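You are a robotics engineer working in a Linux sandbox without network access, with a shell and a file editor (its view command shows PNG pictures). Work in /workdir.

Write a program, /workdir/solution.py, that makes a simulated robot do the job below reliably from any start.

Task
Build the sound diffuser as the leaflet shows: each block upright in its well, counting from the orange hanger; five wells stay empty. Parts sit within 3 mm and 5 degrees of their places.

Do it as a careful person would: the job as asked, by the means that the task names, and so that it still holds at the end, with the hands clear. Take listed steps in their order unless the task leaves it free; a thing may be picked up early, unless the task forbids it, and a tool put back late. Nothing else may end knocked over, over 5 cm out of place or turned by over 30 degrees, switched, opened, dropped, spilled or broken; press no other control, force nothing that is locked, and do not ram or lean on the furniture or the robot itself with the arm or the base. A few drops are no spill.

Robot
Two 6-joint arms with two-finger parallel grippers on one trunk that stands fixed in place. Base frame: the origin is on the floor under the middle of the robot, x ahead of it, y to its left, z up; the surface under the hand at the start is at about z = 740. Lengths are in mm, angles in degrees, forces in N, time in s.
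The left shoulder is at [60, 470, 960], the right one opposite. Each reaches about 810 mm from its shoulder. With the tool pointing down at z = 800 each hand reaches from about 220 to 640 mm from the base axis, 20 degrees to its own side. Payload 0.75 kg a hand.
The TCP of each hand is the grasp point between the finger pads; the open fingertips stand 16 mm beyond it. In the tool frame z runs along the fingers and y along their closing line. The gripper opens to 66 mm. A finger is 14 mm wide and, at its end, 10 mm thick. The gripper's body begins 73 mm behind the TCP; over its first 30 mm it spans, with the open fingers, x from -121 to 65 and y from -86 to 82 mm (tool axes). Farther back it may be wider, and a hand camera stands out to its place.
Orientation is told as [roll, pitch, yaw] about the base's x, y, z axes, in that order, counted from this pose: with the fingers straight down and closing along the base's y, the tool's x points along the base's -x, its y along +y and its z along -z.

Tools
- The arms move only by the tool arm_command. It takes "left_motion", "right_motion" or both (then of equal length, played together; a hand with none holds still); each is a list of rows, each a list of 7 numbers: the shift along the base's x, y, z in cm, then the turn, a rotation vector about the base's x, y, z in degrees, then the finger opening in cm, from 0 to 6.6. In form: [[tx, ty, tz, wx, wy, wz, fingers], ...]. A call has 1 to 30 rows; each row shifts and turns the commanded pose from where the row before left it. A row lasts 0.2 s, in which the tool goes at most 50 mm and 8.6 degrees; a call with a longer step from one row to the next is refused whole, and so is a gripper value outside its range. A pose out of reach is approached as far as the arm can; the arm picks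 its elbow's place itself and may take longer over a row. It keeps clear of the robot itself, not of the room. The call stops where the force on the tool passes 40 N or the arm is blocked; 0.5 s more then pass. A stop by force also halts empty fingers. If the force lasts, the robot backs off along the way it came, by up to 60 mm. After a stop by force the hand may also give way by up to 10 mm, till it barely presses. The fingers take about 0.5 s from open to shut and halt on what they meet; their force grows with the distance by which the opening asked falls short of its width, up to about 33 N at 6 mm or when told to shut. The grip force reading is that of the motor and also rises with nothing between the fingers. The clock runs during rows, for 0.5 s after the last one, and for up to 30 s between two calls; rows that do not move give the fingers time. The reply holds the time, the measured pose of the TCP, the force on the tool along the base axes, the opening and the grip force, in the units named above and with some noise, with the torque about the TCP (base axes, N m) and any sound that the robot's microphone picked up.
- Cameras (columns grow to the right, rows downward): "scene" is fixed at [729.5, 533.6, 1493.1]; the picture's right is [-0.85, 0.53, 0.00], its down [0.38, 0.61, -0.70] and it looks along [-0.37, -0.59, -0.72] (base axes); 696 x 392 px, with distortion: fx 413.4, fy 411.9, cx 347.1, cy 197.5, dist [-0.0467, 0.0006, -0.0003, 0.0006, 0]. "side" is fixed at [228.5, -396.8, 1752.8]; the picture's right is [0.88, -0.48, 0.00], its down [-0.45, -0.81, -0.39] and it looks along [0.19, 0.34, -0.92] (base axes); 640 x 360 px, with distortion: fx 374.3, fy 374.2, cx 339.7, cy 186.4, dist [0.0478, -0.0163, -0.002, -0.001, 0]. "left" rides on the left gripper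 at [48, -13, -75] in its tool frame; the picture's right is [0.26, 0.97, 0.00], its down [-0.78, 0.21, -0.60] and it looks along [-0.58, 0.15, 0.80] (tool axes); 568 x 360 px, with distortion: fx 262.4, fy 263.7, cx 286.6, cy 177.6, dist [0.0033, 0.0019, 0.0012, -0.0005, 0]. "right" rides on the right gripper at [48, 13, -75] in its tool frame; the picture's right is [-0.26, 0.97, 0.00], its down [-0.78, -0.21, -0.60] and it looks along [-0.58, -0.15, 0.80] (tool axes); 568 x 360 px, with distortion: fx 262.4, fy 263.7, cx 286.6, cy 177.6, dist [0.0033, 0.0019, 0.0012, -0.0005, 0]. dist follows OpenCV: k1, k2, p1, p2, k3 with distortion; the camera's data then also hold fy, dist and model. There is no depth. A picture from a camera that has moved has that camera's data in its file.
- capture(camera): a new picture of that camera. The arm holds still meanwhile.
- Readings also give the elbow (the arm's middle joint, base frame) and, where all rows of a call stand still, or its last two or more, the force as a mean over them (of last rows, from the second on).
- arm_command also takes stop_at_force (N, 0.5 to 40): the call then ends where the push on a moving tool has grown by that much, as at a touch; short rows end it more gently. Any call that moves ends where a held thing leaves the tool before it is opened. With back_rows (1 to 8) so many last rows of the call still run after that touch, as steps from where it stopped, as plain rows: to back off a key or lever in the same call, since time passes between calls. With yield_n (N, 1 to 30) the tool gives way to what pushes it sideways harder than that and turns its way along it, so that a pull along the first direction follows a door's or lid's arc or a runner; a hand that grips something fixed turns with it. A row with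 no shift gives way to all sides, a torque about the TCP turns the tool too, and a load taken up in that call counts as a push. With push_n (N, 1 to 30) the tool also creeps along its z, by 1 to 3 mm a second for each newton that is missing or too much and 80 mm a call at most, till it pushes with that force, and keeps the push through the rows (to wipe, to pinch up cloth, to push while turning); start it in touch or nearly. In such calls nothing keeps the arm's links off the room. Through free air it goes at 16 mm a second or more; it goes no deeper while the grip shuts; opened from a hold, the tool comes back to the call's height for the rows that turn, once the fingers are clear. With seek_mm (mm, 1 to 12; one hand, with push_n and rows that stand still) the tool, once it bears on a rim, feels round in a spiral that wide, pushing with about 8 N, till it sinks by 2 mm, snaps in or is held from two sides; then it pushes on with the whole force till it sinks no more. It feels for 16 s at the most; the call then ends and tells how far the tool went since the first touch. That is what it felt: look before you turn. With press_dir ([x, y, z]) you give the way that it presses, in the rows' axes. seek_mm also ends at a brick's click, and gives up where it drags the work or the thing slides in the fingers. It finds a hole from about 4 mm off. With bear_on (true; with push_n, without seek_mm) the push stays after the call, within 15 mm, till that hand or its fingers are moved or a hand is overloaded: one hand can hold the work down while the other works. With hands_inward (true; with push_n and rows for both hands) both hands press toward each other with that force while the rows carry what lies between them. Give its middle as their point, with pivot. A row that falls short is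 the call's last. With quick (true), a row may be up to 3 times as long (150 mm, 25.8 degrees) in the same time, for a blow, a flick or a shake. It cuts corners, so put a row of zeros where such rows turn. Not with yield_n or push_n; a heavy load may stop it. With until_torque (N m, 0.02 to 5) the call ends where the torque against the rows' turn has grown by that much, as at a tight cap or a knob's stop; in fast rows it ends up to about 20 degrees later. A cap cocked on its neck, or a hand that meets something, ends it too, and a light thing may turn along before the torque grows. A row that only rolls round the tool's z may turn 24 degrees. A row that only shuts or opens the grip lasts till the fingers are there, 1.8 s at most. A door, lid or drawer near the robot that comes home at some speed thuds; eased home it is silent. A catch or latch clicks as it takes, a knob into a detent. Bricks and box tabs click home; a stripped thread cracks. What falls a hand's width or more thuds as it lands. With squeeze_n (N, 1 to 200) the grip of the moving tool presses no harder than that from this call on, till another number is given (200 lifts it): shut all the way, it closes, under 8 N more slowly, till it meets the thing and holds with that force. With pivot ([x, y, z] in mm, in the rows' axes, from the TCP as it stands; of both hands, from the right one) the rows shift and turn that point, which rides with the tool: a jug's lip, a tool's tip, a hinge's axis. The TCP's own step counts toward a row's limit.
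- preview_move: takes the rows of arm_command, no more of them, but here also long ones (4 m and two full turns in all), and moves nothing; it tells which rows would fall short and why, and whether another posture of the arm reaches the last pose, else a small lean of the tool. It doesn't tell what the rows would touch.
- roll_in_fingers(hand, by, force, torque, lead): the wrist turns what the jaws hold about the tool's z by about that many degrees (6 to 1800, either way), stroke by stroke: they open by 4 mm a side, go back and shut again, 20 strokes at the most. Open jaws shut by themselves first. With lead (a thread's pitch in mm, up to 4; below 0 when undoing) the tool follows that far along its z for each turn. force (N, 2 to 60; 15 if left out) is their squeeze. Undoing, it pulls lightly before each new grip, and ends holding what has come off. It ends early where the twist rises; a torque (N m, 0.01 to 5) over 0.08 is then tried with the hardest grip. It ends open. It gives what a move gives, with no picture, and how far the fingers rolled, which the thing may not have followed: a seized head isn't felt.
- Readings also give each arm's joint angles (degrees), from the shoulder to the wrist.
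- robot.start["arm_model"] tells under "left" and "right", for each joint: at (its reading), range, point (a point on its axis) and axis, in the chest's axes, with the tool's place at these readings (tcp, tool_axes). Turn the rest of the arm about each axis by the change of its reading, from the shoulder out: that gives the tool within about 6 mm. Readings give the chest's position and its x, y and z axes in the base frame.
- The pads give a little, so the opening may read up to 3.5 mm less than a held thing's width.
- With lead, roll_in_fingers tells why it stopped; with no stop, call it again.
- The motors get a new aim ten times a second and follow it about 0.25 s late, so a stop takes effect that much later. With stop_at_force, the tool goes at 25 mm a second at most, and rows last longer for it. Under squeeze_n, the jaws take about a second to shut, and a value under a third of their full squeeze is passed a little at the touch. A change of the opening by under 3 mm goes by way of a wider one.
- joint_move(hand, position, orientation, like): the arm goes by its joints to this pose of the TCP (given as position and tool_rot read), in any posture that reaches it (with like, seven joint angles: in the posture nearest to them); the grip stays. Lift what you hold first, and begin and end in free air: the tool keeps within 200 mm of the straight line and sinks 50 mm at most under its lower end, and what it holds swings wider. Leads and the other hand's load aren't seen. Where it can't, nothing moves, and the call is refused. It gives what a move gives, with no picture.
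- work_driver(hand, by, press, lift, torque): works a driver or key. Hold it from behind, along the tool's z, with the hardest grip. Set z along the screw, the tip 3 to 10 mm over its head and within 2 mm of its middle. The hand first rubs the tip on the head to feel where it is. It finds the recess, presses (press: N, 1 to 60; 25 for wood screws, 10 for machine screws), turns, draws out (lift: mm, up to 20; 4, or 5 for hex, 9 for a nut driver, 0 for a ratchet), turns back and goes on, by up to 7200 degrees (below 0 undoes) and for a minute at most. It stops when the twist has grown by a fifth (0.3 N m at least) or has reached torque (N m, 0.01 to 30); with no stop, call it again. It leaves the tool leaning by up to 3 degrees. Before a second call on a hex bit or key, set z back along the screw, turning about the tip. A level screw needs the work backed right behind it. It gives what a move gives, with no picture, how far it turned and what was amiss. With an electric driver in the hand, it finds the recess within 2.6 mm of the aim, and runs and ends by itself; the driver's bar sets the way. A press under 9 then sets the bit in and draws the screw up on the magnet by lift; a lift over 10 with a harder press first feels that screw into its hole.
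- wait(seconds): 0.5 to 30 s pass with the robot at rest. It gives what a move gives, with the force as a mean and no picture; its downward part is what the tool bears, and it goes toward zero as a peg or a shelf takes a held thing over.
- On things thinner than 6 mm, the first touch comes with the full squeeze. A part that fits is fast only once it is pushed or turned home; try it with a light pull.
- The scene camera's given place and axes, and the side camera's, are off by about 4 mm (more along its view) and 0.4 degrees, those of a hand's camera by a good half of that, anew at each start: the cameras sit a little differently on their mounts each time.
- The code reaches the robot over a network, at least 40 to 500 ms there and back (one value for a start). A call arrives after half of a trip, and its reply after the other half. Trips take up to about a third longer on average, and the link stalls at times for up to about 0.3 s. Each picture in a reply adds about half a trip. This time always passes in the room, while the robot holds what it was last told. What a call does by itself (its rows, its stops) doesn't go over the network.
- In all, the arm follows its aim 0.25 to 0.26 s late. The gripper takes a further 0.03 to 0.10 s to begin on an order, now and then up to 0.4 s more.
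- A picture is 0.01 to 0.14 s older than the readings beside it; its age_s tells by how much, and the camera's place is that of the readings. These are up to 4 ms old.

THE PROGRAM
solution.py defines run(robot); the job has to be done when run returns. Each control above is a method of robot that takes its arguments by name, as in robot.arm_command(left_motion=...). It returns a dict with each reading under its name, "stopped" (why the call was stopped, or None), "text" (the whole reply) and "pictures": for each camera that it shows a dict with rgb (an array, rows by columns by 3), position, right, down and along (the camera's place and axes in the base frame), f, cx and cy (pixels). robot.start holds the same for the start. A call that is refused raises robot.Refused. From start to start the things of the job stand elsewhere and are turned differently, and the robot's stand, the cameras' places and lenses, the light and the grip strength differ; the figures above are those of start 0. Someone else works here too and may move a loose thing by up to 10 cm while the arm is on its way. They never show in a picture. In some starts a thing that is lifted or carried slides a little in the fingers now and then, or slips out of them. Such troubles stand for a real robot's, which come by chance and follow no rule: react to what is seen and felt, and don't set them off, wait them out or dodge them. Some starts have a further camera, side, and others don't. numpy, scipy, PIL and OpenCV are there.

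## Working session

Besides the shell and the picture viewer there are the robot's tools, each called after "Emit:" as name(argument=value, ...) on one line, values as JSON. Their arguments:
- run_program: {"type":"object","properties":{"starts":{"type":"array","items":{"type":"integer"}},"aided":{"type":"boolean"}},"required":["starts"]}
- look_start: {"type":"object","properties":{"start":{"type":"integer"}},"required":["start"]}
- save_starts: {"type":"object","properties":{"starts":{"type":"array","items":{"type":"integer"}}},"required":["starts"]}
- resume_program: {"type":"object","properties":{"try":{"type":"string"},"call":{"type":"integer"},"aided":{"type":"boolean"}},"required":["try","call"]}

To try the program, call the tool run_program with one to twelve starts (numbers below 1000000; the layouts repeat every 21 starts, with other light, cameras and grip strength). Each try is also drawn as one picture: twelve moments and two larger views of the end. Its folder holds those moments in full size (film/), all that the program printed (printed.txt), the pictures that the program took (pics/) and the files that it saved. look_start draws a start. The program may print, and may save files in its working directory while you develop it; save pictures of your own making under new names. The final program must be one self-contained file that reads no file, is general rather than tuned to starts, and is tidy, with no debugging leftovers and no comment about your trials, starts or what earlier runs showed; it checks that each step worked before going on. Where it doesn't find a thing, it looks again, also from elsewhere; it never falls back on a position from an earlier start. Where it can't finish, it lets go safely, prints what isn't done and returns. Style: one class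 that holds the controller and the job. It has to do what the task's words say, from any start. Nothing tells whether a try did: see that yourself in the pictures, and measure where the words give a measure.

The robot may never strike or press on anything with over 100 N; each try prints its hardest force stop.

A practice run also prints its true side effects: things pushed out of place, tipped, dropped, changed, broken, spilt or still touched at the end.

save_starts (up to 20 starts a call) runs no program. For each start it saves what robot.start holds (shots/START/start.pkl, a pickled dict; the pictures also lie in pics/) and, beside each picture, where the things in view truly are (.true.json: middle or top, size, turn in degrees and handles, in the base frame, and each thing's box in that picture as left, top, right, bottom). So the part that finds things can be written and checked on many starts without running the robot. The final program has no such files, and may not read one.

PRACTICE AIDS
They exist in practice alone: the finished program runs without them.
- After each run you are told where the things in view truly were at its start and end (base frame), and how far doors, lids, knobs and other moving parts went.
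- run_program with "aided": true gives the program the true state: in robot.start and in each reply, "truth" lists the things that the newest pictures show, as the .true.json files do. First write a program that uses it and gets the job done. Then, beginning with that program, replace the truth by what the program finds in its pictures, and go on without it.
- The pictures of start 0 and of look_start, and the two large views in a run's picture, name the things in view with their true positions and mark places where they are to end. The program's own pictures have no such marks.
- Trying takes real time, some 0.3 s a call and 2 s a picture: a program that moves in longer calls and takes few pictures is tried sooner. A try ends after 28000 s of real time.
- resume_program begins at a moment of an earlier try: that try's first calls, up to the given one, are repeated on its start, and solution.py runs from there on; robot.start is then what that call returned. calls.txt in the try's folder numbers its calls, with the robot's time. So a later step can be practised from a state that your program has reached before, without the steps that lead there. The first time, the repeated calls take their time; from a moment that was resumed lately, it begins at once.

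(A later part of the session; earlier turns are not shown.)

```bash
cd /workdir/dev && cat src/c_class.py
```

```text
# --------------------------------------------------------------------------------------------------- the robot

class DiffuserBuilder:
    """Controls both arms and does the job. A step that goes wrong raises RuntimeError, and build() recovers from it."""

    def __init__(self, robot):
        self.robot = robot
        self.rng = np.random.default_rng(0)
        self.frame = None
        self.blocks = []
        self.mat = None
        self.ground = np.full(GRID.shape[:2], TABLE)
        self.votes = self.room = np.zeros(GRID.shape[:2])
        self.mat_colours = {name: [mat_samples(picture['rgb'])] for name, picture in robot.start['pictures'].items()}
        self.arms = {}
        for name, side in SIDE.items():
            arm = self.arms[name] = Record(
                name=name, side=side, shoulder=np.array([60.0, -470.0 * side, 960.0]), errors=np.zeros(len(ERROR_SPREAD)),
                error_cov=np.diag(ERROR_SPREAD ** 2), sightings=[], held=None, opening=OPEN, command=None, parked=False,
                drag=np.zeros(6), lead=np.array([0, 0.35, 0.55, 0, 0, 0]))
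            self.note(arm, robot.start)
            arm.mount = inv(arm.read) @ camera_pose(robot.start['pictures'][name])

    # ------------------------------------------------------------------------------------------------ moving

    def note(self, arm, reply):
        """Keeps an arm's readings."""
        rot = Rotation.from_euler('xyz', reply[arm.name + '_tool_rot'], degrees=True).as_matrix() @ DOWN
        arm.read = pose(reply[arm.name + '_position'], rot)
        arm.q = np.delete(np.array(reply[arm.name + '_joint angles'], float), 2) * [arm.side, 1, 1, arm.side, 1, arm.side]
        steps = jacobian(arm.shoulder, arm.q, arm.read)
        arm.q += np.linalg.solve(steps.T @ steps + np.eye(6), steps.T @ pose_twist(inv(forward(arm.shoulder, arm.q)) @ arm.read))
        arm.gap = reply[arm.name + '_finger_gap']
        arm.force = np.array(reply[arm.name + '_force'])
        if arm.held is not None:
            arm.held.pose = self.tool(arm) @ arm.grip

    @staticmethod
    def load(arm):
        return 0.0 if arm.held is None else 0.6e-6 * WIDTH ** 2 * HEIGHT[arm.held.colour]

    def tool(self, arm):
        """The tool's true pose."""
        return correction(arm.shoulder, arm.errors, arm.q, self.load(arm)) @ arm.read

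    def joints_for(self, arm, tool):
        """The readings at which the tool truly has these poses, drawn in toward the shoulder where they are out of reach."""
        tool = inv(foot(arm.shoulder, arm.errors)) @ tool
        wrist = tool[..., :3, 3] - tool[..., :3, 2] * HAND
        share = np.sqrt((REACH ** 2 - wrist[..., 2:] ** 2) / (wrist[..., :2] ** 2).sum(-1, keepdims=True))
        tool[..., :2, 3] -= np.maximum(1 - share, 0) * wrist[..., :2]
        true = backward(0, tool)
        return true - joint_errors(arm.errors, true - arm.errors[:6], self.load(arm))

    @staticmethod
    def strain(arm, tool):
        """How awkward these poses are for the arm; infinite where it cannot take them."""
        tool = inv(foot(arm.shoulder, arm.errors)) @ tool
        wrist = tool[..., :3, 3] - tool[..., :3, 2] * HAND
        q, stretch = backward(0, tool) - arm.errors[:6], np.linalg.norm(wrist, axis=-1)
        able = ((stretch < REACH - 2) & (np.hypot(wrist[..., 0], wrist[..., 1]) > 170)
                & (q > [-100, -60, 10, -100, 20, -160]).all(-1) & (q < [100, 69.5, 150, 100, 118, 160]).all(-1))
        strain = 0.6 * np.maximum((stretch - 540) / 60, 0) ** 4 + 0.5 * np.maximum((abs(q[..., 5]) - 80) / 60, 0) ** 2
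        return np.where(able, strain, np.inf)

    def orders_for(self, arm, q):
        """The joint orders that hold the soft joints at q against gravity and friction."""
        return q + SAG * gravity(q, self.load(arm)) + FRICTION * arm.drag + arm.lead

    def send(self, arm, commands):
        """Plays commanded poses, one a row, splitting steps that are too long."""
        rows, last = [], arm.command
        for command in commands:
            turn = pose_twist(command @ inv(last))[3:]
            shift = command[:3, 3] - last[:3, 3]
            count = int(max(np.linalg.norm(shift) / 48, np.linalg.norm(turn) / 8.3)) + 1
            rows += [np.r_[shift / 10 / count, turn / count, arm.opening / 10].round(8).tolist()] * count
            last = command
        arm.parked = False
        for first in range(0, len(rows), 30):
            reply = self.robot.arm_command(**{arm.name + '_motion': rows[first:first + 30]})
            self.note(arm, reply)
            servo(self, arm, rows[first:first + 30], last, reply)  #DBG
            if reply['stopped'] or 'out of reach' in reply['text']:
                arm.command = arm.read
                raise RuntimeError(f"the {arm.name} arm fell short: {reply['stopped'] or 'out of reach'}")
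        arm.command = last

    def follow(self, arm, start, path, learn):
        """Moves through joint readings, leading each joint by its friction, and learns from where it ends."""
        orders, before = [], start
        for q in path:
            moving = (abs(q - before) > 0.002) & (abs(path[-1] - start) + abs(path[-1] - before) > 0.1)
            arm.drag = np.where(moving, np.sign(q - before), arm.drag)
            orders.append(self.orders_for(arm, q))
            before = q
        self.send(arm, forward(arm.shoulder, np.array(orders)))
        arm.lead = arm.lead + learn * np.clip(path[-1] - arm.q, -0.6, 0.6)

    def glide(self, arm, *tools, step=10.0, learn=0.3):
        """Goes straight through true poses, by about step mm a row."""
        way = self.tool(arm)[None]
        for tool in tools:
            twist = pose_twist(inv(way[-1]) @ tool)
            count = int(max(np.linalg.norm(twist[:3]) / step, np.linalg.norm(twist[3:]) / 2)) + 3
            way = np.r_[way, between(way[-1], tool, eased(count))]
        path = self.joints_for(arm, way)
        self.follow(arm, path[0], path[1:], learn)

    def shift(self, arm, *steps):
        """Plain shifts of the commanded pose, the finest moves there are as long as no heavy joint turns back."""
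        commands = [arm.command]
        for step in steps:
            commands += list(pose(np.outer(eased(int(np.linalg.norm(step) / 2.5) + 2), step)) @ commands[-1])
        self.send(arm, commands[1:])

    def settle(self, arm, tool, point, within, step=10.0, tries=5):
        """Goes straight to a pose and corrects it until a point of the tool's frame is at its place; tells if it is."""
        for attempt in range(tries):
            self.glide(arm, tool, step=step, learn=0.5 if attempt else 0.3)
            now = self.tool(arm)
            miss = (carry(now, [point]) - carry(tool, [point]))[0]
            trace('   settle', miss, pose_twist(now @ inv(tool))[3:], 'F', arm.force)  #DBG
            if np.hypot(*miss[:2]) < within and abs(miss[2]) < 1.5 * within and np.linalg.norm(pose_twist(inv(now) @ tool)[3:]) < within:
                return True
            if miss[2] > 4 and arm.force[2] > 9:
                break
        return False

    def set_fingers(self, arm, opening):
        arm.opening = opening
        self.send(arm, [arm.command] * 4)

    def jump(self, arm, q):
        """Goes by the joints to q, which makes the commanded pose known."""
        arm.drag = np.zeros(6)
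        command = forward(arm.shoulder, self.orders_for(arm, q))
        turn = Rotation.from_matrix(command[:3, :3] @ DOWN).as_euler('xyz', degrees=True)
        like = np.insert(q * [arm.side, 1, 1, arm.side, 1, arm.side], 2, 0)
        self.note(arm, self.robot.joint_move(hand=arm.name, position=command[:3, 3].tolist(),
                                             orientation=turn.tolist(), like=like.tolist()))
        arm.command = command

    def headroom(self, arm, tools):
        """How far the hand and its load are above the travelling height at these poses."""
        points = hand_parts(OPEN).reshape(-1, 3)
        if arm.held is not None:
            points = np.r_[points, carry(arm.grip, box_corners(half_size(arm.held.colour)))]
        points = carry(tools, points)
        return (points[..., 2] - np.maximum(on_map(self.ground, points) + 15, FLOOR)).min(-1)

    def above(self, arm, tool):
        return raised(tool, max(0.0, -self.headroom(arm, tool)))

    def travel(self, arm, tool):
        """Rises to the travelling height and swings to a pose there, with the other arm out of the way."""
        for other in self.arms.values():
            if other is not arm and not other.parked:
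                self.park(other)
        self.swing(arm, tool)

    def swing(self, arm, tool):
        if self.headroom(arm, self.tool(arm)) < -8:
            self.glide(arm, self.above(arm, self.tool(arm)), step=18)
        ends = np.array([arm.q, self.joints_for(arm, tool)])
        wrists = links(ends)[1][:, 3]
        ends = np.c_[ends[:, 0], np.hypot(wrists[:, 0], wrists[:, 1]), wrists[:, 2], ends[:, 3:]]
        count = int((abs(ends[1] - ends[0]) / [3.2, 32, 32, 5.5, 5.5, 5.5]).max() * 1.3) + 3
        way = ends[0] + eased(count)[:, None] * (ends[1] - ends[0])
        for _ in range(3):
            way[:-1, 1] = np.minimum(way[:-1, 1], np.sqrt(REACH ** 2 - way[:-1, 2] ** 2))
            wrists = np.c_[way[:, 1] * np.cos(np.radians(way[:, 0])), way[:, 1] * np.sin(np.radians(way[:, 0])), way[:, 2]]
            path = np.c_[arm_angles(wrists), way[:, 3:]]
            tools = correction(arm.shoulder, arm.errors, path, 0.0) @ forward(arm.shoulder, path)
            way[:-1, 2] -= np.minimum(self.headroom(arm, tools)[:-1], 0)
        self.follow(arm, arm.q, path, 0.3)

    def park(self, arm):
        target = pose((300, -440 * arm.side, 1050), tool_rot(0, 0))
        if arm.command is not None:
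            self.swing(arm, target)
        self.jump(arm, self.joints_for(arm, target))
        arm.parked = True

    # ------------------------------------------------------------------------------------------------ looking

    def picture(self, name):
        """A new labelled picture, with the best known pose of its camera."""
        picture = self.robot.capture(camera=name)['pictures'][name]
        rgb, lens = undistorted(picture)
        view = Record(name=name, rgb=rgb, lens=lens, read=camera_pose(picture), pose=camera_pose(picture))
        if len(self.mat_colours[name]) < 8:
            self.mat_colours[name].append(mat_samples(rgb))
        view.labels = classify(rgb, np.median(np.concatenate(self.mat_colours[name]), 0))
        if name in self.arms:
            arm = self.arms[name]
            view.q, view.load = arm.q, self.load(arm)
            view.pose = self.camera(arm, arm.errors, view)
            view.tool = view.pose @ inv(self.mount(arm))
            mask = np.zeros(rgb.shape[:2], np.uint8)
            for side in (-1, 1):
                paint(mask, view, carry(view.tool, (FINGER + [0, arm.gap / 2, 0]) * [1, side, 1]), 1)
            margin = 9 if len(arm.sightings) > 5 else 25
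            view.labels[cv2.dilate(mask, np.ones((margin, margin), np.uint8)) > 0] = HIDDEN
        view.labels[:3] = view.labels[-3:] = view.labels[:, :3] = view.labels[:, -3:] = HIDDEN
        keep(self, view)  #DBG
        return view

    @staticmethod
    def mount(arm):
        return arm.mount @ twist_pose(arm.errors[15:])

    @staticmethod
    def camera(arm, errors, view):
        return correction(arm.shoulder, errors, view.q, view.load) @ view.read @ twist_pose(errors[15:])

    def look_at(self, arm, target, yaw, tilt, height, across=0.0):
        """A picture with the target above the fingertips, from the given height of the TCP or as near as the arm gets."""
        tool = self.above(arm, pose((*arm.shoulder[:2], height), tool_rot(yaw, tilt)))
        eye = tool @ self.mount(arm)
        sight = eye[:3, :3] @ [0, -0.3, 1] + across * tool[:3, 1]
        tool[:2, 3] += target[:2] - eye[:2, 3] - sight[:2] * (target[2] - eye[2, 3]) / sight[2]
        home = arm.shoulder[:2] + [260, 120 * arm.side] + tool[:2, 2] * HAND
        for _ in range(40):
            if np.isfinite(self.strain(arm, tool)) and self.headroom(arm, tool) > -1:
                self.travel(arm, tool)
                return self.picture(arm.name)
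            tool[:2, 3] += 0.04 * (home - tool[:2, 3])
        return None

    def sight_frame(self, arm, view):
        """Finds the lattice in a hand's picture and refines the arm's errors with it; tells if it did."""
        nudges = arm.errors + 0.01 * np.eye(len(arm.errors))
        slope = np.array([pose_twist(inv(self.frame) @ self.camera(arm, errors, view) @ inv(view.pose) @ self.frame)
                          for errors in nudges]).T / 0.01
        steps = jacobian(arm.shoulder, view.q, self.frame)
        noise = 0.03 ** 2 * steps @ steps.T + np.diag([0.1] * 3 + [0.02] * 3) ** 2
        doubt = slope @ arm.error_cov @ slope.T + noise
        for attempt in range(4):
            start, spread = self.frame, [2.0] * 3 + [0.7] * 3
            if attempt:
                start = search_lattice(view, self.frame, 2 * doubt + np.diag([2] * 3 + [0.1] * 3), [], self.rng)
            if attempt or len(arm.sightings) < 6:
                spread = [8.0] * 3 + [4.0] * 3
            fit = fit_lattice(view, start, spread, [])
            miss = pose_twist(inv(self.frame) @ fit.pose)
            if fit.matched > max(50, 0.75 * fit.shown) and miss @ np.linalg.solve(doubt + fit.cov, miss) < 6 ** 2:
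                weight = np.linalg.inv(np.linalg.cholesky(fit.cov + noise))
                arm.sightings.append((view.q, view.load, view.read, inv(view.pose) @ fit.pose, weight))
                self.solve_errors(arm)
                return True
        return False

    def solve_errors(self, arm):
        q, load, read, seen, weight = (np.array(column) for column in zip(*arm.sightings))
        views = Record(q=q, load=load, read=read)

        def misses(errors):
            miss = pose_twist(inv(self.frame) @ self.camera(arm, errors, views) @ seen)
            return np.r_[(weight @ miss[..., None]).ravel(), errors / ERROR_SPREAD]

        best = least_squares(misses, arm.errors, x_scale=ERROR_SPREAD, loss='soft_l1' if len(q) > 3 else 'linear',
                             f_scale=2, ftol=1e-4)
        arm.errors, arm.error_cov = best.x, np.linalg.inv(best.jac.T @ best.jac)

    def calibrate(self, arm):
        """Looks at the empty frame from many postures; returns the views."""
        arm.errors, arm.error_cov, arm.sightings = 0 * arm.errors, np.diag(ERROR_SPREAD ** 2), []
        views = []
        for yaw, tilt, height in CALIBRATION:
            view = self.look_at(arm, self.frame[:3, 3], yaw * arm.side, tilt, height)
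            if view is not None:
                self.sight_frame(arm, view)
                views.append(view)
        trace('calibrated', arm.name, len(arm.sightings), len(views), arm.errors)  #DBG
        if len(arm.sightings) < 8:
            raise RuntimeError(f'the {arm.name} camera saw too little of the frame')
        for view in views:
            view.pose = self.camera(arm, arm.errors, view)
        return views

    def find_frame(self):
        """The empty frame's rough pose, from the fixed cameras."""
        for arm in self.arms.values():
            if not arm.parked:
                self.park(arm)
        views = [self.picture(name) for name in self.mat_colours if name not in self.arms]
        return max(map(frame_from_above, views), key=lambda match: match[0])[1]

    def set_up(self):
        """Finds the frame, calibrates both arms on it and surveys the table."""
        self.frame = self.find_frame()
        views = [view for arm in self.arms.values() for view in self.calibrate(arm)]
        if abs(pose_twist(inv(self.frame) @ self.find_frame())).max() > 12:
            raise RuntimeError('the frame was moved while the arms were calibrated on it')
        ways = self.frame @ SYMMETRIES[:4]
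        tabs = carry(ways, FRAME_PARTS['orange'] + box_corners((4, 13, 0)) + [0, 0, 11])
        colours = np.array([sample(view.rgb, project(view, tabs)) for view in views], float)
        self.frame = ways[np.median((-np.diff(colours)).min(-1), axis=(0, 2)).argmax()]
        trace('frame', self.frame[:3, 3], heading(self.frame), np.median((-np.diff(colours)).min(-1), axis=(0, 2)))  #DBG
        self.survey(views)

    def put_frame(self, frame):
        """Takes a new pose of the frame, and of the blocks in it."""
        for block in self.placed():
            block.pose = frame @ inv(self.frame) @ block.pose
        self.frame = frame

    def track_frame(self, view, search):
        """Follows the loose frame, which a touch may shift, in a hand's picture; tells if it showed clearly."""
        before = self.frame
        if search:
            self.put_frame(search_lattice(view, before, np.diag([50, 50, 0.1, 0.01, 0.01, 10]) ** 2, self.placed(), self.rng))
        fit = fit_lattice(view, self.frame, (3, 3, 0.01, 0.001, 0.001, 1.5), self.blocks)
        self.put_frame(fit.pose)
        rim = carry(self.frame, lattice_lines(-2.4, 2.4))
        labels = sample(view.labels, project(view, rim[~hidden_by(view.pose[:3, 3], rim, self.blocks)]), HIDDEN)
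        trace('  frame', pose_twist(inv(before) @ fit.pose)[[0, 1, 5]], fit.matched, fit.shown, np.sqrt(np.diag(fit.cov))[[0, 1, 5]], (labels == MAT).sum(), len(labels))  #DBG
        if fit.matched > max(25, 0.6 * fit.shown) and fit.cov[0, 0] + fit.cov[1, 1] < 0.7 ** 2 and (labels == MAT).sum() < 3:
            return True
        self.put_frame(before)
        return False

    def locate_frame(self, arm):
        """Looks at the frame from one posture after another until it is found."""
        for attempt, (yaw, tilt, across) in enumerate(GLANCES):
            view = self.look_at(arm, self.frame[:3, 3], yaw * arm.side, tilt, 930 if attempt < 2 else 1020, across * arm.side)
            if view is not None:
                if arm.held is not None:
                    self.check_grip(arm, view)
                if self.track_frame(view, search=False) or self.track_frame(view, search=True):
                    return
        raise RuntimeError('the frame is not to be seen')

    def placed(self):
        return [block for block in self.blocks if block.well is not None]

    def others(self, block):
        return [other for other in self.blocks if other is not block]

    def frame_parts(self):
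        return [Record(colour=colour, pose=self.frame @ pose(centre)) for colour, centre in FRAME_PARTS.items()]

    def around(self, block=None):
        """The bodies that may hide a block."""
        return self.others(block) + self.frame_parts()

    def well_of(self, colour, seen):
        """The well of its colour in which a block with this pose is seated, or None."""
        local = inv(self.frame) @ seen
        for well in WELLS[colour]:
            if abs(local - in_well(well, colour))[:3, 3].max() < 4 and abs(local[2, 2]) > np.cos(np.radians(7)):
                return well
        return None

    def off_frame(self, points):
        """How far outside the frame's walls these points are."""
        return abs((points - self.frame[:3, 3]) @ self.frame[:3, :2]).max(-1) - half_size('white')[0]

    def look_round(self):
        """Pictures of the whole table from both hands, from other postures each time."""
        views, stray = [], 0 if self.mat is None else 30
        for arm in sorted(self.arms.values(), key=lambda arm: arm.parked):
            for ahead, aside, yaw, tilt in SURVEY + stray * self.rng.uniform(-1, 1, (len(SURVEY), 4)) * [1, 1, 0.6, 0.2]:
                target = np.array([self.frame[0, 3] + ahead, self.frame[1, 3] / 2 - arm.side * aside, TABLE])
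                views.append(self.look_at(arm, target, yaw * arm.side, tilt, 1030))
        return [view for view in views if view is not None]

    def survey(self, views):
        """Finds the loose blocks anew, and looks again while some are missing."""
        self.blocks = self.placed()
        for _ in range(3):
            views = views + self.look_round()
            self.map_table(views)
            self.find_blocks(views)
            self.map_room(views)
            trace('survey', [sum(block.colour == colour for block in self.blocks) for colour in HEIGHT])  #DBG
            dump('survey', (self, views))  #DBG
            if not any(map(self.missing, HEIGHT)):
                return
            views = []

    def missing(self, colour):
        return len(WELLS[colour]) - sum(block.colour == colour for block in self.blocks)

    def map_table(self, views):
        """Maps where the mat is bare, and the slope of the leaflet and whatever else stands on it behind the frame."""
        bare = sum(sample(view.labels, project(view, GRID), HIDDEN) == MAT for view in views) >= 2
        self.mat = bare if self.mat is None else bare | self.mat
        behind = (GRID[..., 0] > self.frame[0, 3] + 170) & (self.mat.sum(0) > 20)
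        covered = cv2.morphologyEx(np.uint8(behind & ~self.mat), cv2.MORPH_OPEN, disc(36))
        self.ground = TABLE + covered * np.minimum(1.6 * CELL * np.cumsum(covered, 0), 280)

    def ground_labels(self, view, points):
        """The labels that a picture shows at points of the table, where the blocks and the frame do not hide them."""
        cover = np.zeros(view.labels.shape, np.uint8)
        for body in self.around():
            paint(cover, view, corners_of(body), 1)
        labels = np.where(cv2.dilate(cover, np.ones((7, 7), np.uint8)), np.uint8(HIDDEN), view.labels)
        return sample(labels, project(view, points), HIDDEN)

    def map_room(self, views):
        """Maps how far each place of the mat is from its border and from things that are no part of the job."""
        labels = np.array([self.ground_labels(view, GRID) for view in views])
        self.votes = 0.3 * self.votes + (labels == MAT).sum(0) - 1.5 * ((labels != MAT) & (labels != HIDDEN)).sum(0)
        taken = self.off_frame(GRID) < 24
        for block in self.blocks:
            taken |= np.linalg.norm(GRID[..., :2] - block.pose[:2, 3], axis=2) < 34
        self.votes[taken] = np.maximum(self.votes[taken], 1)
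        self.room = CELL * cv2.distanceTransform(np.uint8(self.votes > 0), cv2.DIST_L2, 5)

    def find_blocks(self, views):
        """Finds the missing blocks: first those that stand on the table, then any that have fallen."""
        hull = cv2.fillConvexPoly(np.zeros(self.mat.shape, np.uint8), cv2.convexHull(cv2.findNonZero(np.uint8(self.mat))), 1)
        free = (cv2.dilate(hull, disc(16)) > 0) & (self.off_frame(GRID) > 0)
        self.accept(views, [find_standing(views, colour, place, self.around()) for colour, height in HEIGHT.items() if self.missing(colour)
                            for place in likely_places(views, colour, (5, height / 2, height - 4), free, 8)])
        for colour in filter(self.missing, HEIGHT):
            rest = [Record(**{**vars(view), 'labels': view.labels.copy()}) for view in views]
            for view, block in product(rest, self.blocks):
                if block.colour == colour:
                    paint(view.labels, view, corners_of(block), HIDDEN)
            places = [*likely_places(rest, colour, (8, 28), free, 5),
                      *likely_places(rest, colour, (35, 46), self.off_frame(GRID) < 25, 3)]
            self.accept(views, [find_fallen(rest, colour, place, self.around(), self.rng) for place in places])

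    def accept(self, views, candidates):
        """Takes up those of the candidate blocks that the pictures bear out, the best first."""
        for block in sorted(candidates, key=lambda block: 3 * block.votes[1] - block.votes[0]):
            block = fitted(block.colour, block.pose, block.spread, nearest_views(views, block.pose[:3, 3]), self.around())
            core = carry(block.pose, box_corners(half_size(block.colour) - 10))
            apart = all((abs(carry(inv(other.pose), core)) > half_size(other.colour)).any(1).all() for other in self.blocks)
            trace('  found', block.colour, block.pose[:3, 3], block.pose[2, :3], np.int32(block.votes), apart)  #DBG
            if apart and block.votes[0] > max(100, 4 * block.votes[1]) and self.missing(block.colour):
                block.well = self.well_of(block.colour, block.pose)
                self.blocks.append(block)

    def check_room(self, view, place):
        """Checks that nothing new has come to the table round a place."""
        labels = self.ground_labels(view, GRID[(self.room > 10) & (np.linalg.norm(GRID[..., :2] - place[:2], axis=2) < 130)])
        trace('  strangers', np.isin(labels, list(LABEL.values())).sum(), (labels == OTHER).sum(), (labels == MAT).sum())  #DBG
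        if ((labels != MAT) & (labels != HIDDEN)).sum() > 80:
            raise RuntimeError('something on the table has been moved')

    def inspect(self, arm):
        """Looks into the frame from above and notes which wells hold their blocks, the tall ones first."""
        self.locate_frame(arm)
        views = [self.look_at(arm, self.frame[:3, 3] + (x, y, 0), yaw * arm.side, 10, 990) for x, y, yaw in INSPECTION]
        views = [view for view in views if view is not None]
        for colour in reversed(HEIGHT):
            for well in WELLS[colour]:
                rest = [block for block in self.placed() if block.well != well]
                block = Record(colour=colour, well=well, pose=self.frame @ in_well(well, colour), spread=SEATED)
                fit = fit_block(block, SEATED, views, rest + self.frame_parts(), (4,))
                trace('  inspect', colour, well, pose_twist(inv(block.pose) @ fit.pose), fit.matched, fit.shown, '%.2f' % fit.coloured, 'WAS' * (len(rest) < len(self.placed())), 'IS' * int(fit.sure and self.well_of(colour, fit.pose) == well))  #DBG
                if fit.shown > 30:
                    self.blocks = rest + [block] * bool(fit.sure and self.well_of(colour, fit.pose) == well)
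```

```bash
cd /workdir/dev && cat src/d_job.py; cat dbg.py; cat ed.py; ls /workdir/runs | tail -20
```

```text
    # ----------------------------------------------------------------------------------------------- planning

    def open_wells(self, colour):
        filled = [block.well for block in self.placed()]
        return [well for well in WELLS[colour] if well not in filled]

    @staticmethod
    def block_gaps(tools, opening, blocks):
        return box_gaps(tools, hand_parts(opening), np.array([block.pose for block in blocks]).reshape(-1, 4, 4),
                        np.array([half_size(block.colour) for block in blocks]).reshape(-1, 3))

    def grip_costs(self, holds, poses, fixed, movable=(), opening=AJAR):
        """What it costs to grip a block or set it down at these poses, by pose, arm and hold."""
        tools = poses[:, None] @ holds
        costs = np.stack([np.maximum(self.strain(arm, tools), self.strain(arm, raised(tools, 90))) for arm in self.arms.values()], 1)
        able = np.isfinite(costs).any(1)
        tools, fixed = tools[able], [*fixed, *self.frame_parts(), Record(colour='grey', pose=pose(STAND))]
        points = carry(tools, hand_parts(opening).reshape(-1, 3))
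        least = np.c_[(points[..., 2] - on_map(self.ground, points)).min(1), self.block_gaps(tools, opening, fixed)].min(1)
        gaps = self.block_gaps(tools, opening, movable)
        crowding = np.zeros(able.shape)
        crowding[able] = np.where(least > 2.5, 0.3 * np.exp(-abs(least) / 6), np.inf)
        crowding[able] += np.where(gaps > 3, 0.3 * np.exp(-abs(gaps) / 6), BLOCKER_COST).sum(1)
        crowding[able] += BLOCKER_COST * ((points[..., 2] < TABLE + 14) & (on_map(self.room, points) < 12)).any(1)
        tilt = np.arcsin(holds[:, 0, 2])
        return costs + crowding[:, None] + np.where(tilt < 0, 1.5, 0.4) * tilt ** 2

    def pick_costs(self, block, fixed=()):
        """The poses that a block can be made to take between the fingers, with the finger openings and costs."""
        movable = [other for other in self.others(block) if other.well is None]
        ways = [way for way in block.pose @ SYMMETRIES if way[2, 2] > -0.5 and abs(way[2, 1]) < 0.5]
        poses, openings, costs = [], [], []
        for skew in SKEWS:
            turned = pose(block.pose[:3, 3], spin(2, skew) @ np.array(ways)[:, :3, :3]) @ pose((0.3 * abs(skew), 0, 0))
            poses += list(turned)
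            openings += [AJAR + abs(skew) / 2] * len(ways)
            costs += list(self.grip_costs(grasp(block.colour, TILTS), turned, self.placed() + list(fixed), movable, openings[-1])
                          + SKEW_COST * abs(skew) * np.where(TILTS < 0, 10, 1))
        return Record(block=block, poses=poses, openings=openings, costs=np.array(costs))

    def well_costs(self, well, colour, fixed, movable=()):
        """What it costs to fill a well, by quarter turn, leading corner, arm and tilt."""
        upright = self.grip_costs(grasp(colour, TILTS), self.frame @ in_well(well, colour, np.arange(4)), fixed, movable)
        stands = {block.well: HEIGHT[block.colour] - DEPTH for block in fixed}
        costs = np.stack([upright, upright], 1)
        for hand, arm in enumerate(self.arms.values()):
            for index, corner in enumerate(self.leading_corners(arm)):
                tools = (self.frame @ in_well(well, colour, np.arange(4), corner, 0, 0, LEAN))[:, None] @ grasp(colour, TILTS)
                brushed = sum((stands.get(tuple(well - step), 0) / 70) ** 3 for step in np.diag(corner))
                costs[:, index, hand] += 0.5 * self.strain(arm, tools) + brushed
        return costs

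    def leading_corners(self, arm):
        """The two corners of a well toward which the arm can slide a block by turning its waist alone."""
        x, y, _ = carry(inv(self.frame), [arm.shoulder])[0]
        return np.sign([(y, -x), (-y, x)]).astype(int)

    def next_well(self, colour):
        """The well that the other blocks of its colour would hinder most."""
        wells = self.open_wells(colour)

        def cost_as_last(well):
            fixed = [Record(colour=colour, well=other, pose=self.frame @ in_well(other, colour)) for other in wells if other != well]
            return self.well_costs(well, colour, self.placed() + fixed).min()

        while len(wells) > 1:
            wells.remove(min(wells, key=cost_as_last))
        return wells[0]

    def spot_costs(self, colour, holds, count):
        """Random bare spots for a block, as poses, and what they cost with these holds."""
        places = GRID[(self.room > 42) & (self.off_frame(GRID) > 34) & (self.ground < TABLE + 1) & (abs(GRID[..., 1]) < 450)
                      & (GRID[..., 0] < self.frame[0, 3] + 130)] + [0, 0, HEIGHT[colour] / 2]
        for block in self.blocks:
            places = places[np.linalg.norm(places[:, :2] - block.pose[:2, 3], axis=1) > 66]
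        central = np.exp(-abs(places[:, 1]) / 130)
        places = self.rng.choice(places, count, p=central / central.sum())
        poses = pose(places, spin(2, self.rng.uniform(0, 90, count)))[:, None] @ pose(rot=spin(2, 90.0 * np.arange(4)))
        return poses, self.grip_costs(holds, poses.reshape(-1, 4, 4), self.blocks).reshape(count, 4, len(SIDE), -1)

    def cheapest(self, picks, onward):
        """The best first move, given what it costs to go on from each arm and tilt."""
        pick = min(picks, key=lambda pick: (pick.costs + onward).min())
        way, hand, tilt = np.unravel_index((pick.costs + onward).argmin(), pick.costs.shape)
        return Record(block=pick.block, start=pick.poses[way], opening=pick.openings[way], arm=list(self.arms.values())[hand],
                      tilt=TILTS[tilt], grip=(hand, tilt), cost=(pick.costs + onward).min(), well=None)

    def plan_move(self, colour):
        """The next move toward filling a well: straight into it, to a spot on the way, or of another block out of the way."""
        loose = [block for block in self.blocks if block.well is None]
        for block in loose:
            if self.off_frame(corners_of(block)).min() < 0 and block.spread == FALLEN:
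                return self.aside(block, [])
        well = self.next_well(colour)
        picks = [self.pick_costs(block) for block in loose if block.colour == colour]
        if not picks:
            raise RuntimeError(f'a {colour} block is missing')
        entries = self.well_costs(well, colour, self.placed(), loose)
        move = self.cheapest(picks, entries.min((0, 1)))
        quarter, corner = np.unravel_index(entries[(..., *move.grip)].argmin(), (4, 2))
        move.well, move.quarter, move.corner = well, quarter, self.leading_corners(move.arm)[corner]
        move.end = self.frame @ in_well(well, colour, quarter)
        for count in (120, 400):
            if move.cost > RELAY_COST * (1 if count < 200 else 2.2):
                spots, costs = self.spot_costs(colour, grasp(colour, TILTS), count)
                onward = entries.min((0, 1))
                for _ in range(2):
                    relays = costs + RELAY_COST + (costs + onward).min((1, 2, 3), keepdims=True)
                    onward = np.minimum(onward, relays.min((0, 1)))
                relay = self.cheapest(picks, relays.min((0, 1)))
                if relay.cost < move.cost:
                    move = relay
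                    move.end = spots.reshape(-1, 4, 4)[relays[(..., *move.grip)].argmin()]
        if move.well is not None:
            filled = Record(colour=colour, pose=move.end)
            for block in loose:
                if block is not move.block and self.off_frame(block.pose[:3, 3]) < 180:
                    if self.pick_costs(block, [filled]).costs.min() > self.pick_costs(block).costs.min() + 1.5:
                        return self.aside(block, [move])
        return self.unblocked(move, [])

    def unblocked(self, move, waiting):
        """The move itself or, if a loose block is in its way, the move that takes that block aside."""
        if not np.isfinite(move.cost):
            raise RuntimeError(f'no arm can move the {move.block.colour} block')
        loose = [block for block in self.others(move.block) if block.well is None]
        gaps = self.block_gaps(np.array([move.start, move.end]) @ grasp(move.block.colour, move.tilt), move.opening, loose).min(0)
        return self.aside(loose[gaps.argmin()], waiting + [move]) if (gaps <= 3).any() else move

    def aside(self, block, waiting):
        """A move of a block to a spot where it hinders none of the waiting moves."""
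        tools = np.reshape([end @ grasp(move.block.colour, move.tilt) for move in waiting for end in (move.start, move.end)], (-1, 4, 4))
        spots, costs = self.spot_costs(block.colour, grasp(block.colour, TILTS), 300)
        hinders = (box_gaps(tools, hand_parts(AJAR), spots[:, 0], np.tile(half_size(block.colour), (len(spots), 1))) < 15).any(0)
        costs += np.where(hinders, np.inf, np.exp(-self.off_frame(spots[:, 0, :3, 3]) / 80))[:, None, None, None]
        move = self.cheapest([self.pick_costs(block, [move.block for move in waiting])], costs.min((0, 1)))
        move.end = spots.reshape(-1, 4, 4)[costs[(..., *move.grip)].argmin()]
        return self.unblocked(move, waiting)

    # ----------------------------------------------------------------------------------------------- handling

    def confirm(self, arm, block, spread):
        """Checks in a close picture that a block is where it should be; returns its pose."""
        fit = fit_block(block, spread, [self.picture(arm.name)], self.around(block), (12, 6, 3))
        shift = pose_twist(inv(block.pose) @ fit.pose)
        trace('  confirm', shift, fit.matched, fit.shown, '%.2f' % fit.coloured)  #DBG
        if not fit.sure or abs(shift).max() > 15:
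            raise RuntimeError(f'a {block.colour} block is not where it should be')
        return fit.pose

    def pick(self, move):
        """Grips a block and finds how it lies in the hand."""
        arm, block, hold = move.arm, move.block, grasp(move.block.colour, move.tilt)
        squared = inv(block.pose) @ move.start
        arm.opening = move.opening
        self.travel(arm, self.above(arm, move.start @ hold))
        self.check_room(self.picture(arm.name), move.start[:3, 3])
        self.glide(arm, raised(move.start @ hold, 34), step=15)
        block.pose = self.confirm(arm, block, block.spread) @ squared
        self.settle(arm, block.pose @ hold, (0, 0, 0), 2.0, step=6, tries=4)
        if np.linalg.norm((self.tool(arm) - block.pose @ hold)[:3, 3]) > 4:
            raise RuntimeError(f'the fingers did not get down beside the {block.colour} block')
        self.set_fingers(arm, SHUT)
        if not self.holds(arm):
            raise RuntimeError(f'the fingers did not close on the {block.colour} block')
        view = self.picture(arm.name)
        lies = pose_twist(inv(hold @ inv(view.tool) @ block.pose))
        block.pose = block.pose @ twist_pose(lies * [0, 1, 0, 1, 0, 1])
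        fit = fit_held(block, GRIPPED, view, self.around(block), self.rng)
        trace('  gripped', arm.gap, 'lies', lies, 'fit', pose_twist(inv(block.pose) @ fit.pose), fit.matched, fit.shown)  #DBG
        arm.held, arm.grip = block, inv(view.tool) @ fit.pose

    @staticmethod
    def holds(arm):
        return abs(arm.gap - WIDTH + 1) < 2.5

    def check_grip(self, arm, view):
        """Checks that the block is still in the hand, and follows it if it has slid; tells if it has."""
        block = arm.held
        if not self.holds(arm):
            raise RuntimeError(f'the {block.colour} block has slipped out of the fingers')
        fit = fit_held(block, HELD, view, self.around(block), self.rng)
        trace('  grip', pose_twist(inv(block.pose) @ fit.pose), fit.matched, fit.shown, '%.2f' % fit.coloured, fit.attempt, 'slide %.1f' % fit.slide, 'SLID' * int(fit.sure and fit.slide > 2), 'UNSURE' * int(not fit.sure))  #DBG
        if fit.sure:
            block.pose, arm.grip = fit.pose, inv(view.tool) @ fit.pose
        return fit.sure and fit.slide > 2

    def release(self, arm, rest, spread):
        """Lets go of a block that should come to rest at this pose; returns the pose that it is seen to have."""
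        block, arm.held = arm.held, None
        self.set_fingers(arm, AJAR)
        block.pose, block.spread = rest, STANDING
        self.glide(arm, raised(self.tool(arm), 34), step=8)
        return self.confirm(arm, block, spread)

    def set_down(self, arm, spot):
        """Stands the held block on the table."""
        block = arm.held
        self.travel(arm, self.above(arm, spot @ inv(arm.grip)))
        view = self.picture(arm.name)
        self.check_grip(arm, view)
        self.check_room(view, spot[:3, 3])
        for _ in range(3):
            self.settle(arm, raised(spot @ inv(arm.grip), 10), arm.grip[:3, 3], 2.5, step=12, tries=2)
            if not self.check_grip(arm, self.picture(arm.name)):
                break
        for _ in range(3):
            height = corners_of(block)[:, 2].min() - TABLE
            if height > 0.5 and arm.force[2] < 9:
                self.shift(arm, (0, 0, -height - 1.5))
                trace('  set down', pose_twist(inv(spot) @ block.pose), 'F', arm.force)  #DBG
        block.pose = self.release(arm, spot, STANDING)

    def insert(self, move):
        """Brings the held block down over its well and works it in."""
        arm, block = move.arm, move.block
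        beside = [HEIGHT[other.colour] - DEPTH for other in self.placed() if abs(np.subtract(other.well, move.well)).max() == 1]
        for _ in range(3):
            self.locate_frame(arm)
            self.travel(arm, self.above(arm, self.entry(move, 0, 0, 0)))
            for _ in range(3 if beside else 0):
                self.settle(arm, self.entry(move, 0, -max(beside) - 12, 0), arm.grip[:3, 3], 2.0, step=12, tries=3)
                if not self.check_grip(arm, self.picture(arm.name)):
                    break
            self.glide(arm, self.entry(move, 0, -14, 0))
            self.state(move, 'low')  #DBG
            if self.tip(move)[1] < -22 and arm.force[2] > 9:
                raise RuntimeError(f'the {block.colour} block met something on its way down')
            for _ in range(4):
                if self.work_in(move):
                    block.well = move.well
                    seen = self.release(arm, self.frame @ in_well(move.well, block.colour, move.quarter), SEATED)
                    if self.well_of(block.colour, seen) is None:
                        raise RuntimeError(f'the {block.colour} block is not seated')
                    return
                self.glide(arm, self.entry(move, 0, -14, 0), learn=0)
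        raise RuntimeError(f'the {block.colour} block did not go into its well')

    def entry(self, move, back, depth, lean):
        """The tool's pose for a pose of the held block at its well."""
        return self.frame @ in_well(move.well, move.block.colour, move.quarter, move.corner, back, depth, lean) @ inv(move.arm.grip)

    def tip(self, move):
        """How far back from its place the held block's leading corner is, along both walls, and how deep under the rim."""
        seat = in_well(move.well, move.block.colour, move.quarter)
        place = seat[:3, 3] + np.r_[move.corner, -1] * half_size(move.block.colour)
        now = carry(inv(self.frame) @ move.block.pose @ inv(seat), [place])[0]
        return (place - now)[:2] * move.corner, -now[2]

    def state(self, move, tag):  #DBG
        trace('  ', tag, 'back', self.tip(move)[0], 'depth %.1f' % self.tip(move)[1], 'rot', pose_twist(move.block.pose @ inv(self.frame @ in_well(move.well, move.block.colour, move.quarter)))[3:], 'F', move.arm.force)  #DBG

    def work_in(self, move):
        """Dips the leading corner into the well, slides it into the well's corner, and lowers and rights the block; tells if it is in."""
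        arm, ahead = move.arm, self.frame[:3, :2] * move.corner
        across = spin(2, arm.q[0] + 90)[:, 0]
        across *= np.sign((across @ ahead).sum())
        shares = across @ ahead
        aim = SET_BACK + 2 * (shares - 0.7)
        self.glide(arm, self.entry(move, aim + 2 * shares, -13, LEAN), self.entry(move, aim + 0.5 * shares, -7, LEAN), step=4)
        self.state(move, 'hover')  #DBG
        self.check_grip(arm, self.picture(arm.name))
        for _ in range(6):
            back, depth = self.tip(move)
            if abs(back - aim).max() > 1.0 and depth < -1:
                self.shift(arm, np.clip(ahead @ (back - aim), -2.5, 2.5) + (0, 0, max((depth + 2) / 3, -1.5)))
                self.state(move, 'aim')  #DBG
        back, depth = self.tip(move)
        turned = pose_twist(self.tool(arm) @ inv(self.entry(move, 0, 0, LEAN)))[3:]
        if abs(back - aim).max() > 1.6 or (abs(turned) > [1.6, 1.6, 0.9]).any():
            return False
        self.lower(move, DIP - 0.6, DIP, 0)
        if self.tip(move)[1] < DIP - 1.5:
            return False
        self.shift(arm, across * min(((self.tip(move)[0] + 4) / np.maximum(shares, 0.1)).max(), 10))
        self.state(move, 'slide')  #DBG
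        self.lower(move, DEPTH - 3.5, DEPTH - 1.5, across)
        if self.tip(move)[1] < DEPTH - 4.3:
            return False
        self.glide(arm, self.entry(move, 0, DEPTH - 0.5, 0.5), learn=0)
        self.state(move, 'upright')  #DBG
        return self.tip(move)[1] > DEPTH - 4.5

    def lower(self, move, least, aim, aside):
        """Lowers the leading corner toward a depth, gently, until it is deep enough or is borne."""
        for _ in range(4):
            depth = self.tip(move)[1]
            if depth < least and move.arm.force[2] < 9:
                self.shift(move.arm, aside + np.array([0, 0, depth - aim]))
                self.state(move, 'dip' if aim < 5 else 'down')  #DBG

    # ------------------------------------------------------------------------------------------------ the job

    def fill(self):
        """Fills the wells colour by colour."""
        for colour in HEIGHT:
            for _ in range(40):
                if self.open_wells(colour):
                    move = self.plan_move(colour)
                    trace('MOVE', move.block.colour, move.arm.name, 'tilt', move.tilt, 'open', move.opening, 'from', move.start[:2, 3].round(), round(heading(move.start)), 'to', (move.well, move.corner) if move.well else move.end[:2, 3].round(), round(heading(move.end)), 'cost %.1f' % move.cost)  #DBG
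                    self.pick(move)
                    if move.well is None:
                        self.set_down(move.arm, move.end)
                    else:
                        self.insert(move)
            if self.open_wells(colour):
                raise RuntimeError(f'the {colour} blocks make no progress')

    def free_hands(self):
        """Draws the hands back after a trouble, and stands a block that is still held on the table."""
        for hand, arm in enumerate(self.arms.values()):
            if arm.command is not None and not arm.parked:
                self.set_fingers(arm, SHUT if arm.held is not None else max(arm.opening, AJAR + 6))
                if arm.held is not None and not self.holds(arm):
                    self.blocks, arm.held, arm.opening = self.others(arm.held), None, AJAR
                self.glide(arm, raised(self.above(arm, self.tool(arm)), 10), learn=0)
                self.park(arm)
            if arm.held is not None:
                spots, costs = self.spot_costs(arm.held.colour, inv(arm.grip)[None], 400)
                if not np.isfinite(costs[:, :, hand].min()):
                    raise RuntimeError(f'there is no spot for the {arm.held.colour} block')
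                self.set_down(arm, spots.reshape(-1, 4, 4)[costs[:, :, hand].argmin()])

    def active_arm(self):
        return min(self.arms.values(), key=lambda arm: arm.parked)

    def build(self):
        """Does the job; after a trouble it looks at everything anew and goes on from there."""
        done = False
        for _ in range(TROUBLES):
            try:
                self.free_hands()
                if self.mat is None:
                    self.set_up()
                else:
                    self.inspect(self.active_arm())
                    self.survey([])
                self.fill()
                self.inspect(self.active_arm())
                done = not any(map(self.open_wells, HEIGHT))
            except (RuntimeError, self.robot.Refused) as trouble:
                print(f'Trouble: {trouble}.')
                trace('TROUBLE', trouble)  #DBG
            if done:
                break
        self.finish()
        if done:
            print('The diffuser is complete.')
        else:
            print('Not done: these wells (row, column) are not filled:', {colour: self.open_wells(colour) for colour in HEIGHT})

    def finish(self):
        """Leaves both hands empty and clear of the table."""
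        for _ in range(3):
            try:
                self.free_hands()
                for arm in self.arms.values():
                    self.park(arm)
                return
            except (RuntimeError, self.robot.Refused) as trouble:
                print(f'Trouble: {trouble}.')


def run(robot):
    DiffuserBuilder(robot).build()
import os,pickle,time,io
os.environ['OMP_NUM_THREADS']=os.environ['OPENBLAS_NUM_THREADS']='1'
import numpy as np, cv2
cv2.setNumThreads(1)
np.set_printoptions(linewidth=250,suppress=True,precision=1)
LIVE='/runs/' in os.getcwd()
OUT=open('out.txt','w') if LIVE else None
S={'call':0,'n':0,'quiet':False,'hook':None}
def trace(*a):
    if not S['quiet']: print('%4d'%S['call'],*a,file=OUT,flush=True)
class Pk(pickle.Pickler):
    def persistent_id(self,o): return 'robot' if isinstance(o,Tape) else None
    def reducer_override(self,o):
        if type(o).__name__=='DiffuserBuilder': return (dict,(list(o.__dict__.items()),))
        return NotImplemented
class Up(pickle.Unpickler):
    def persistent_load(self,p): return None
def dump(name,o):
    if LIVE:
        with open('%s_%04d.pkl'%(name,S['call']),'wb') as f: Pk(f).dump(o)
def undump(path): return Up(open(path,'rb')).load()
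def keep(b,view):
    view.call=S['call']
    if LIVE:
        os.makedirs('views',exist_ok=True)
        with open('views/%04d.pkl'%S['call'],'wb') as f: Pk(f).dump((view,b.frame,b.blocks,{n:{k:v for k,v in vars(a).items() if k!='sightings'} for n,a in b.arms.items()}))
class Tape:
    def __init__(s,robot): s.robot=robot; s.start=robot.start; s.Refused=robot.Refused
    def __getattr__(s,name):
        def call(**k):
            S['call']+=1
            r=getattr(s.robot,name)(**k)
            if r.get('stopped') or 'sound' in r.get('text','').lower() or 'short' in r.get('text','').lower(): trace('TEXT',name,r.get('stopped'),'|',[l for l in r['text'].split('\n') if not l.startswith(('left_','right_','chest','time_s'))])
            return r
        return call
def servo(b,arm,rows,last,reply):
    if LIVE:
        with open('servo.pkl','ab') as f: pickle.dump((S['call'],arm.name,np.array(rows),last,arm.q,arm.read,arm.drag,arm.lead,arm.force,reply[arm.name+'_wrist_torque'],b.load(arm),arm.gap,reply[arm.name+'_grip_force'],reply['time_s']),f)
def sub(p,*pairs):
    p='/workdir/dev/src/'+{'a':'a_geometry','b':'b_vision','c':'c_class','d':'d_job'}[p]+'.py'; s=open(p).read()
    for a,b in zip(pairs[::2],pairs[1::2]):
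        assert s.count(a)==1,(p,s.count(a),a); s=s.replace(a,b)
    open(p,'w').write(s)
def cut(p,start,end,new):
    p='/workdir/dev/src/'+{'a':'a_geometry','b':'b_vision','c':'c_class','d':'d_job'}[p]+'.py'; s=open(p).read()
    assert s.count(start)==1,(start,s.count(start)); a=s.index(start); b=s.index(end,a+1) if end else len(s)
    open(p,'w').write(s[:a]+new+s[b:])
010_start1
011_start1
012_start4
012_start5
012_start6
012_start8
013_start10
013_start11
013_start12
013_start9
014_start13
014_start14
015_start15
015_start16
015_start17
015_start18
016_start17
016_start19
016_start20
016_start9
```

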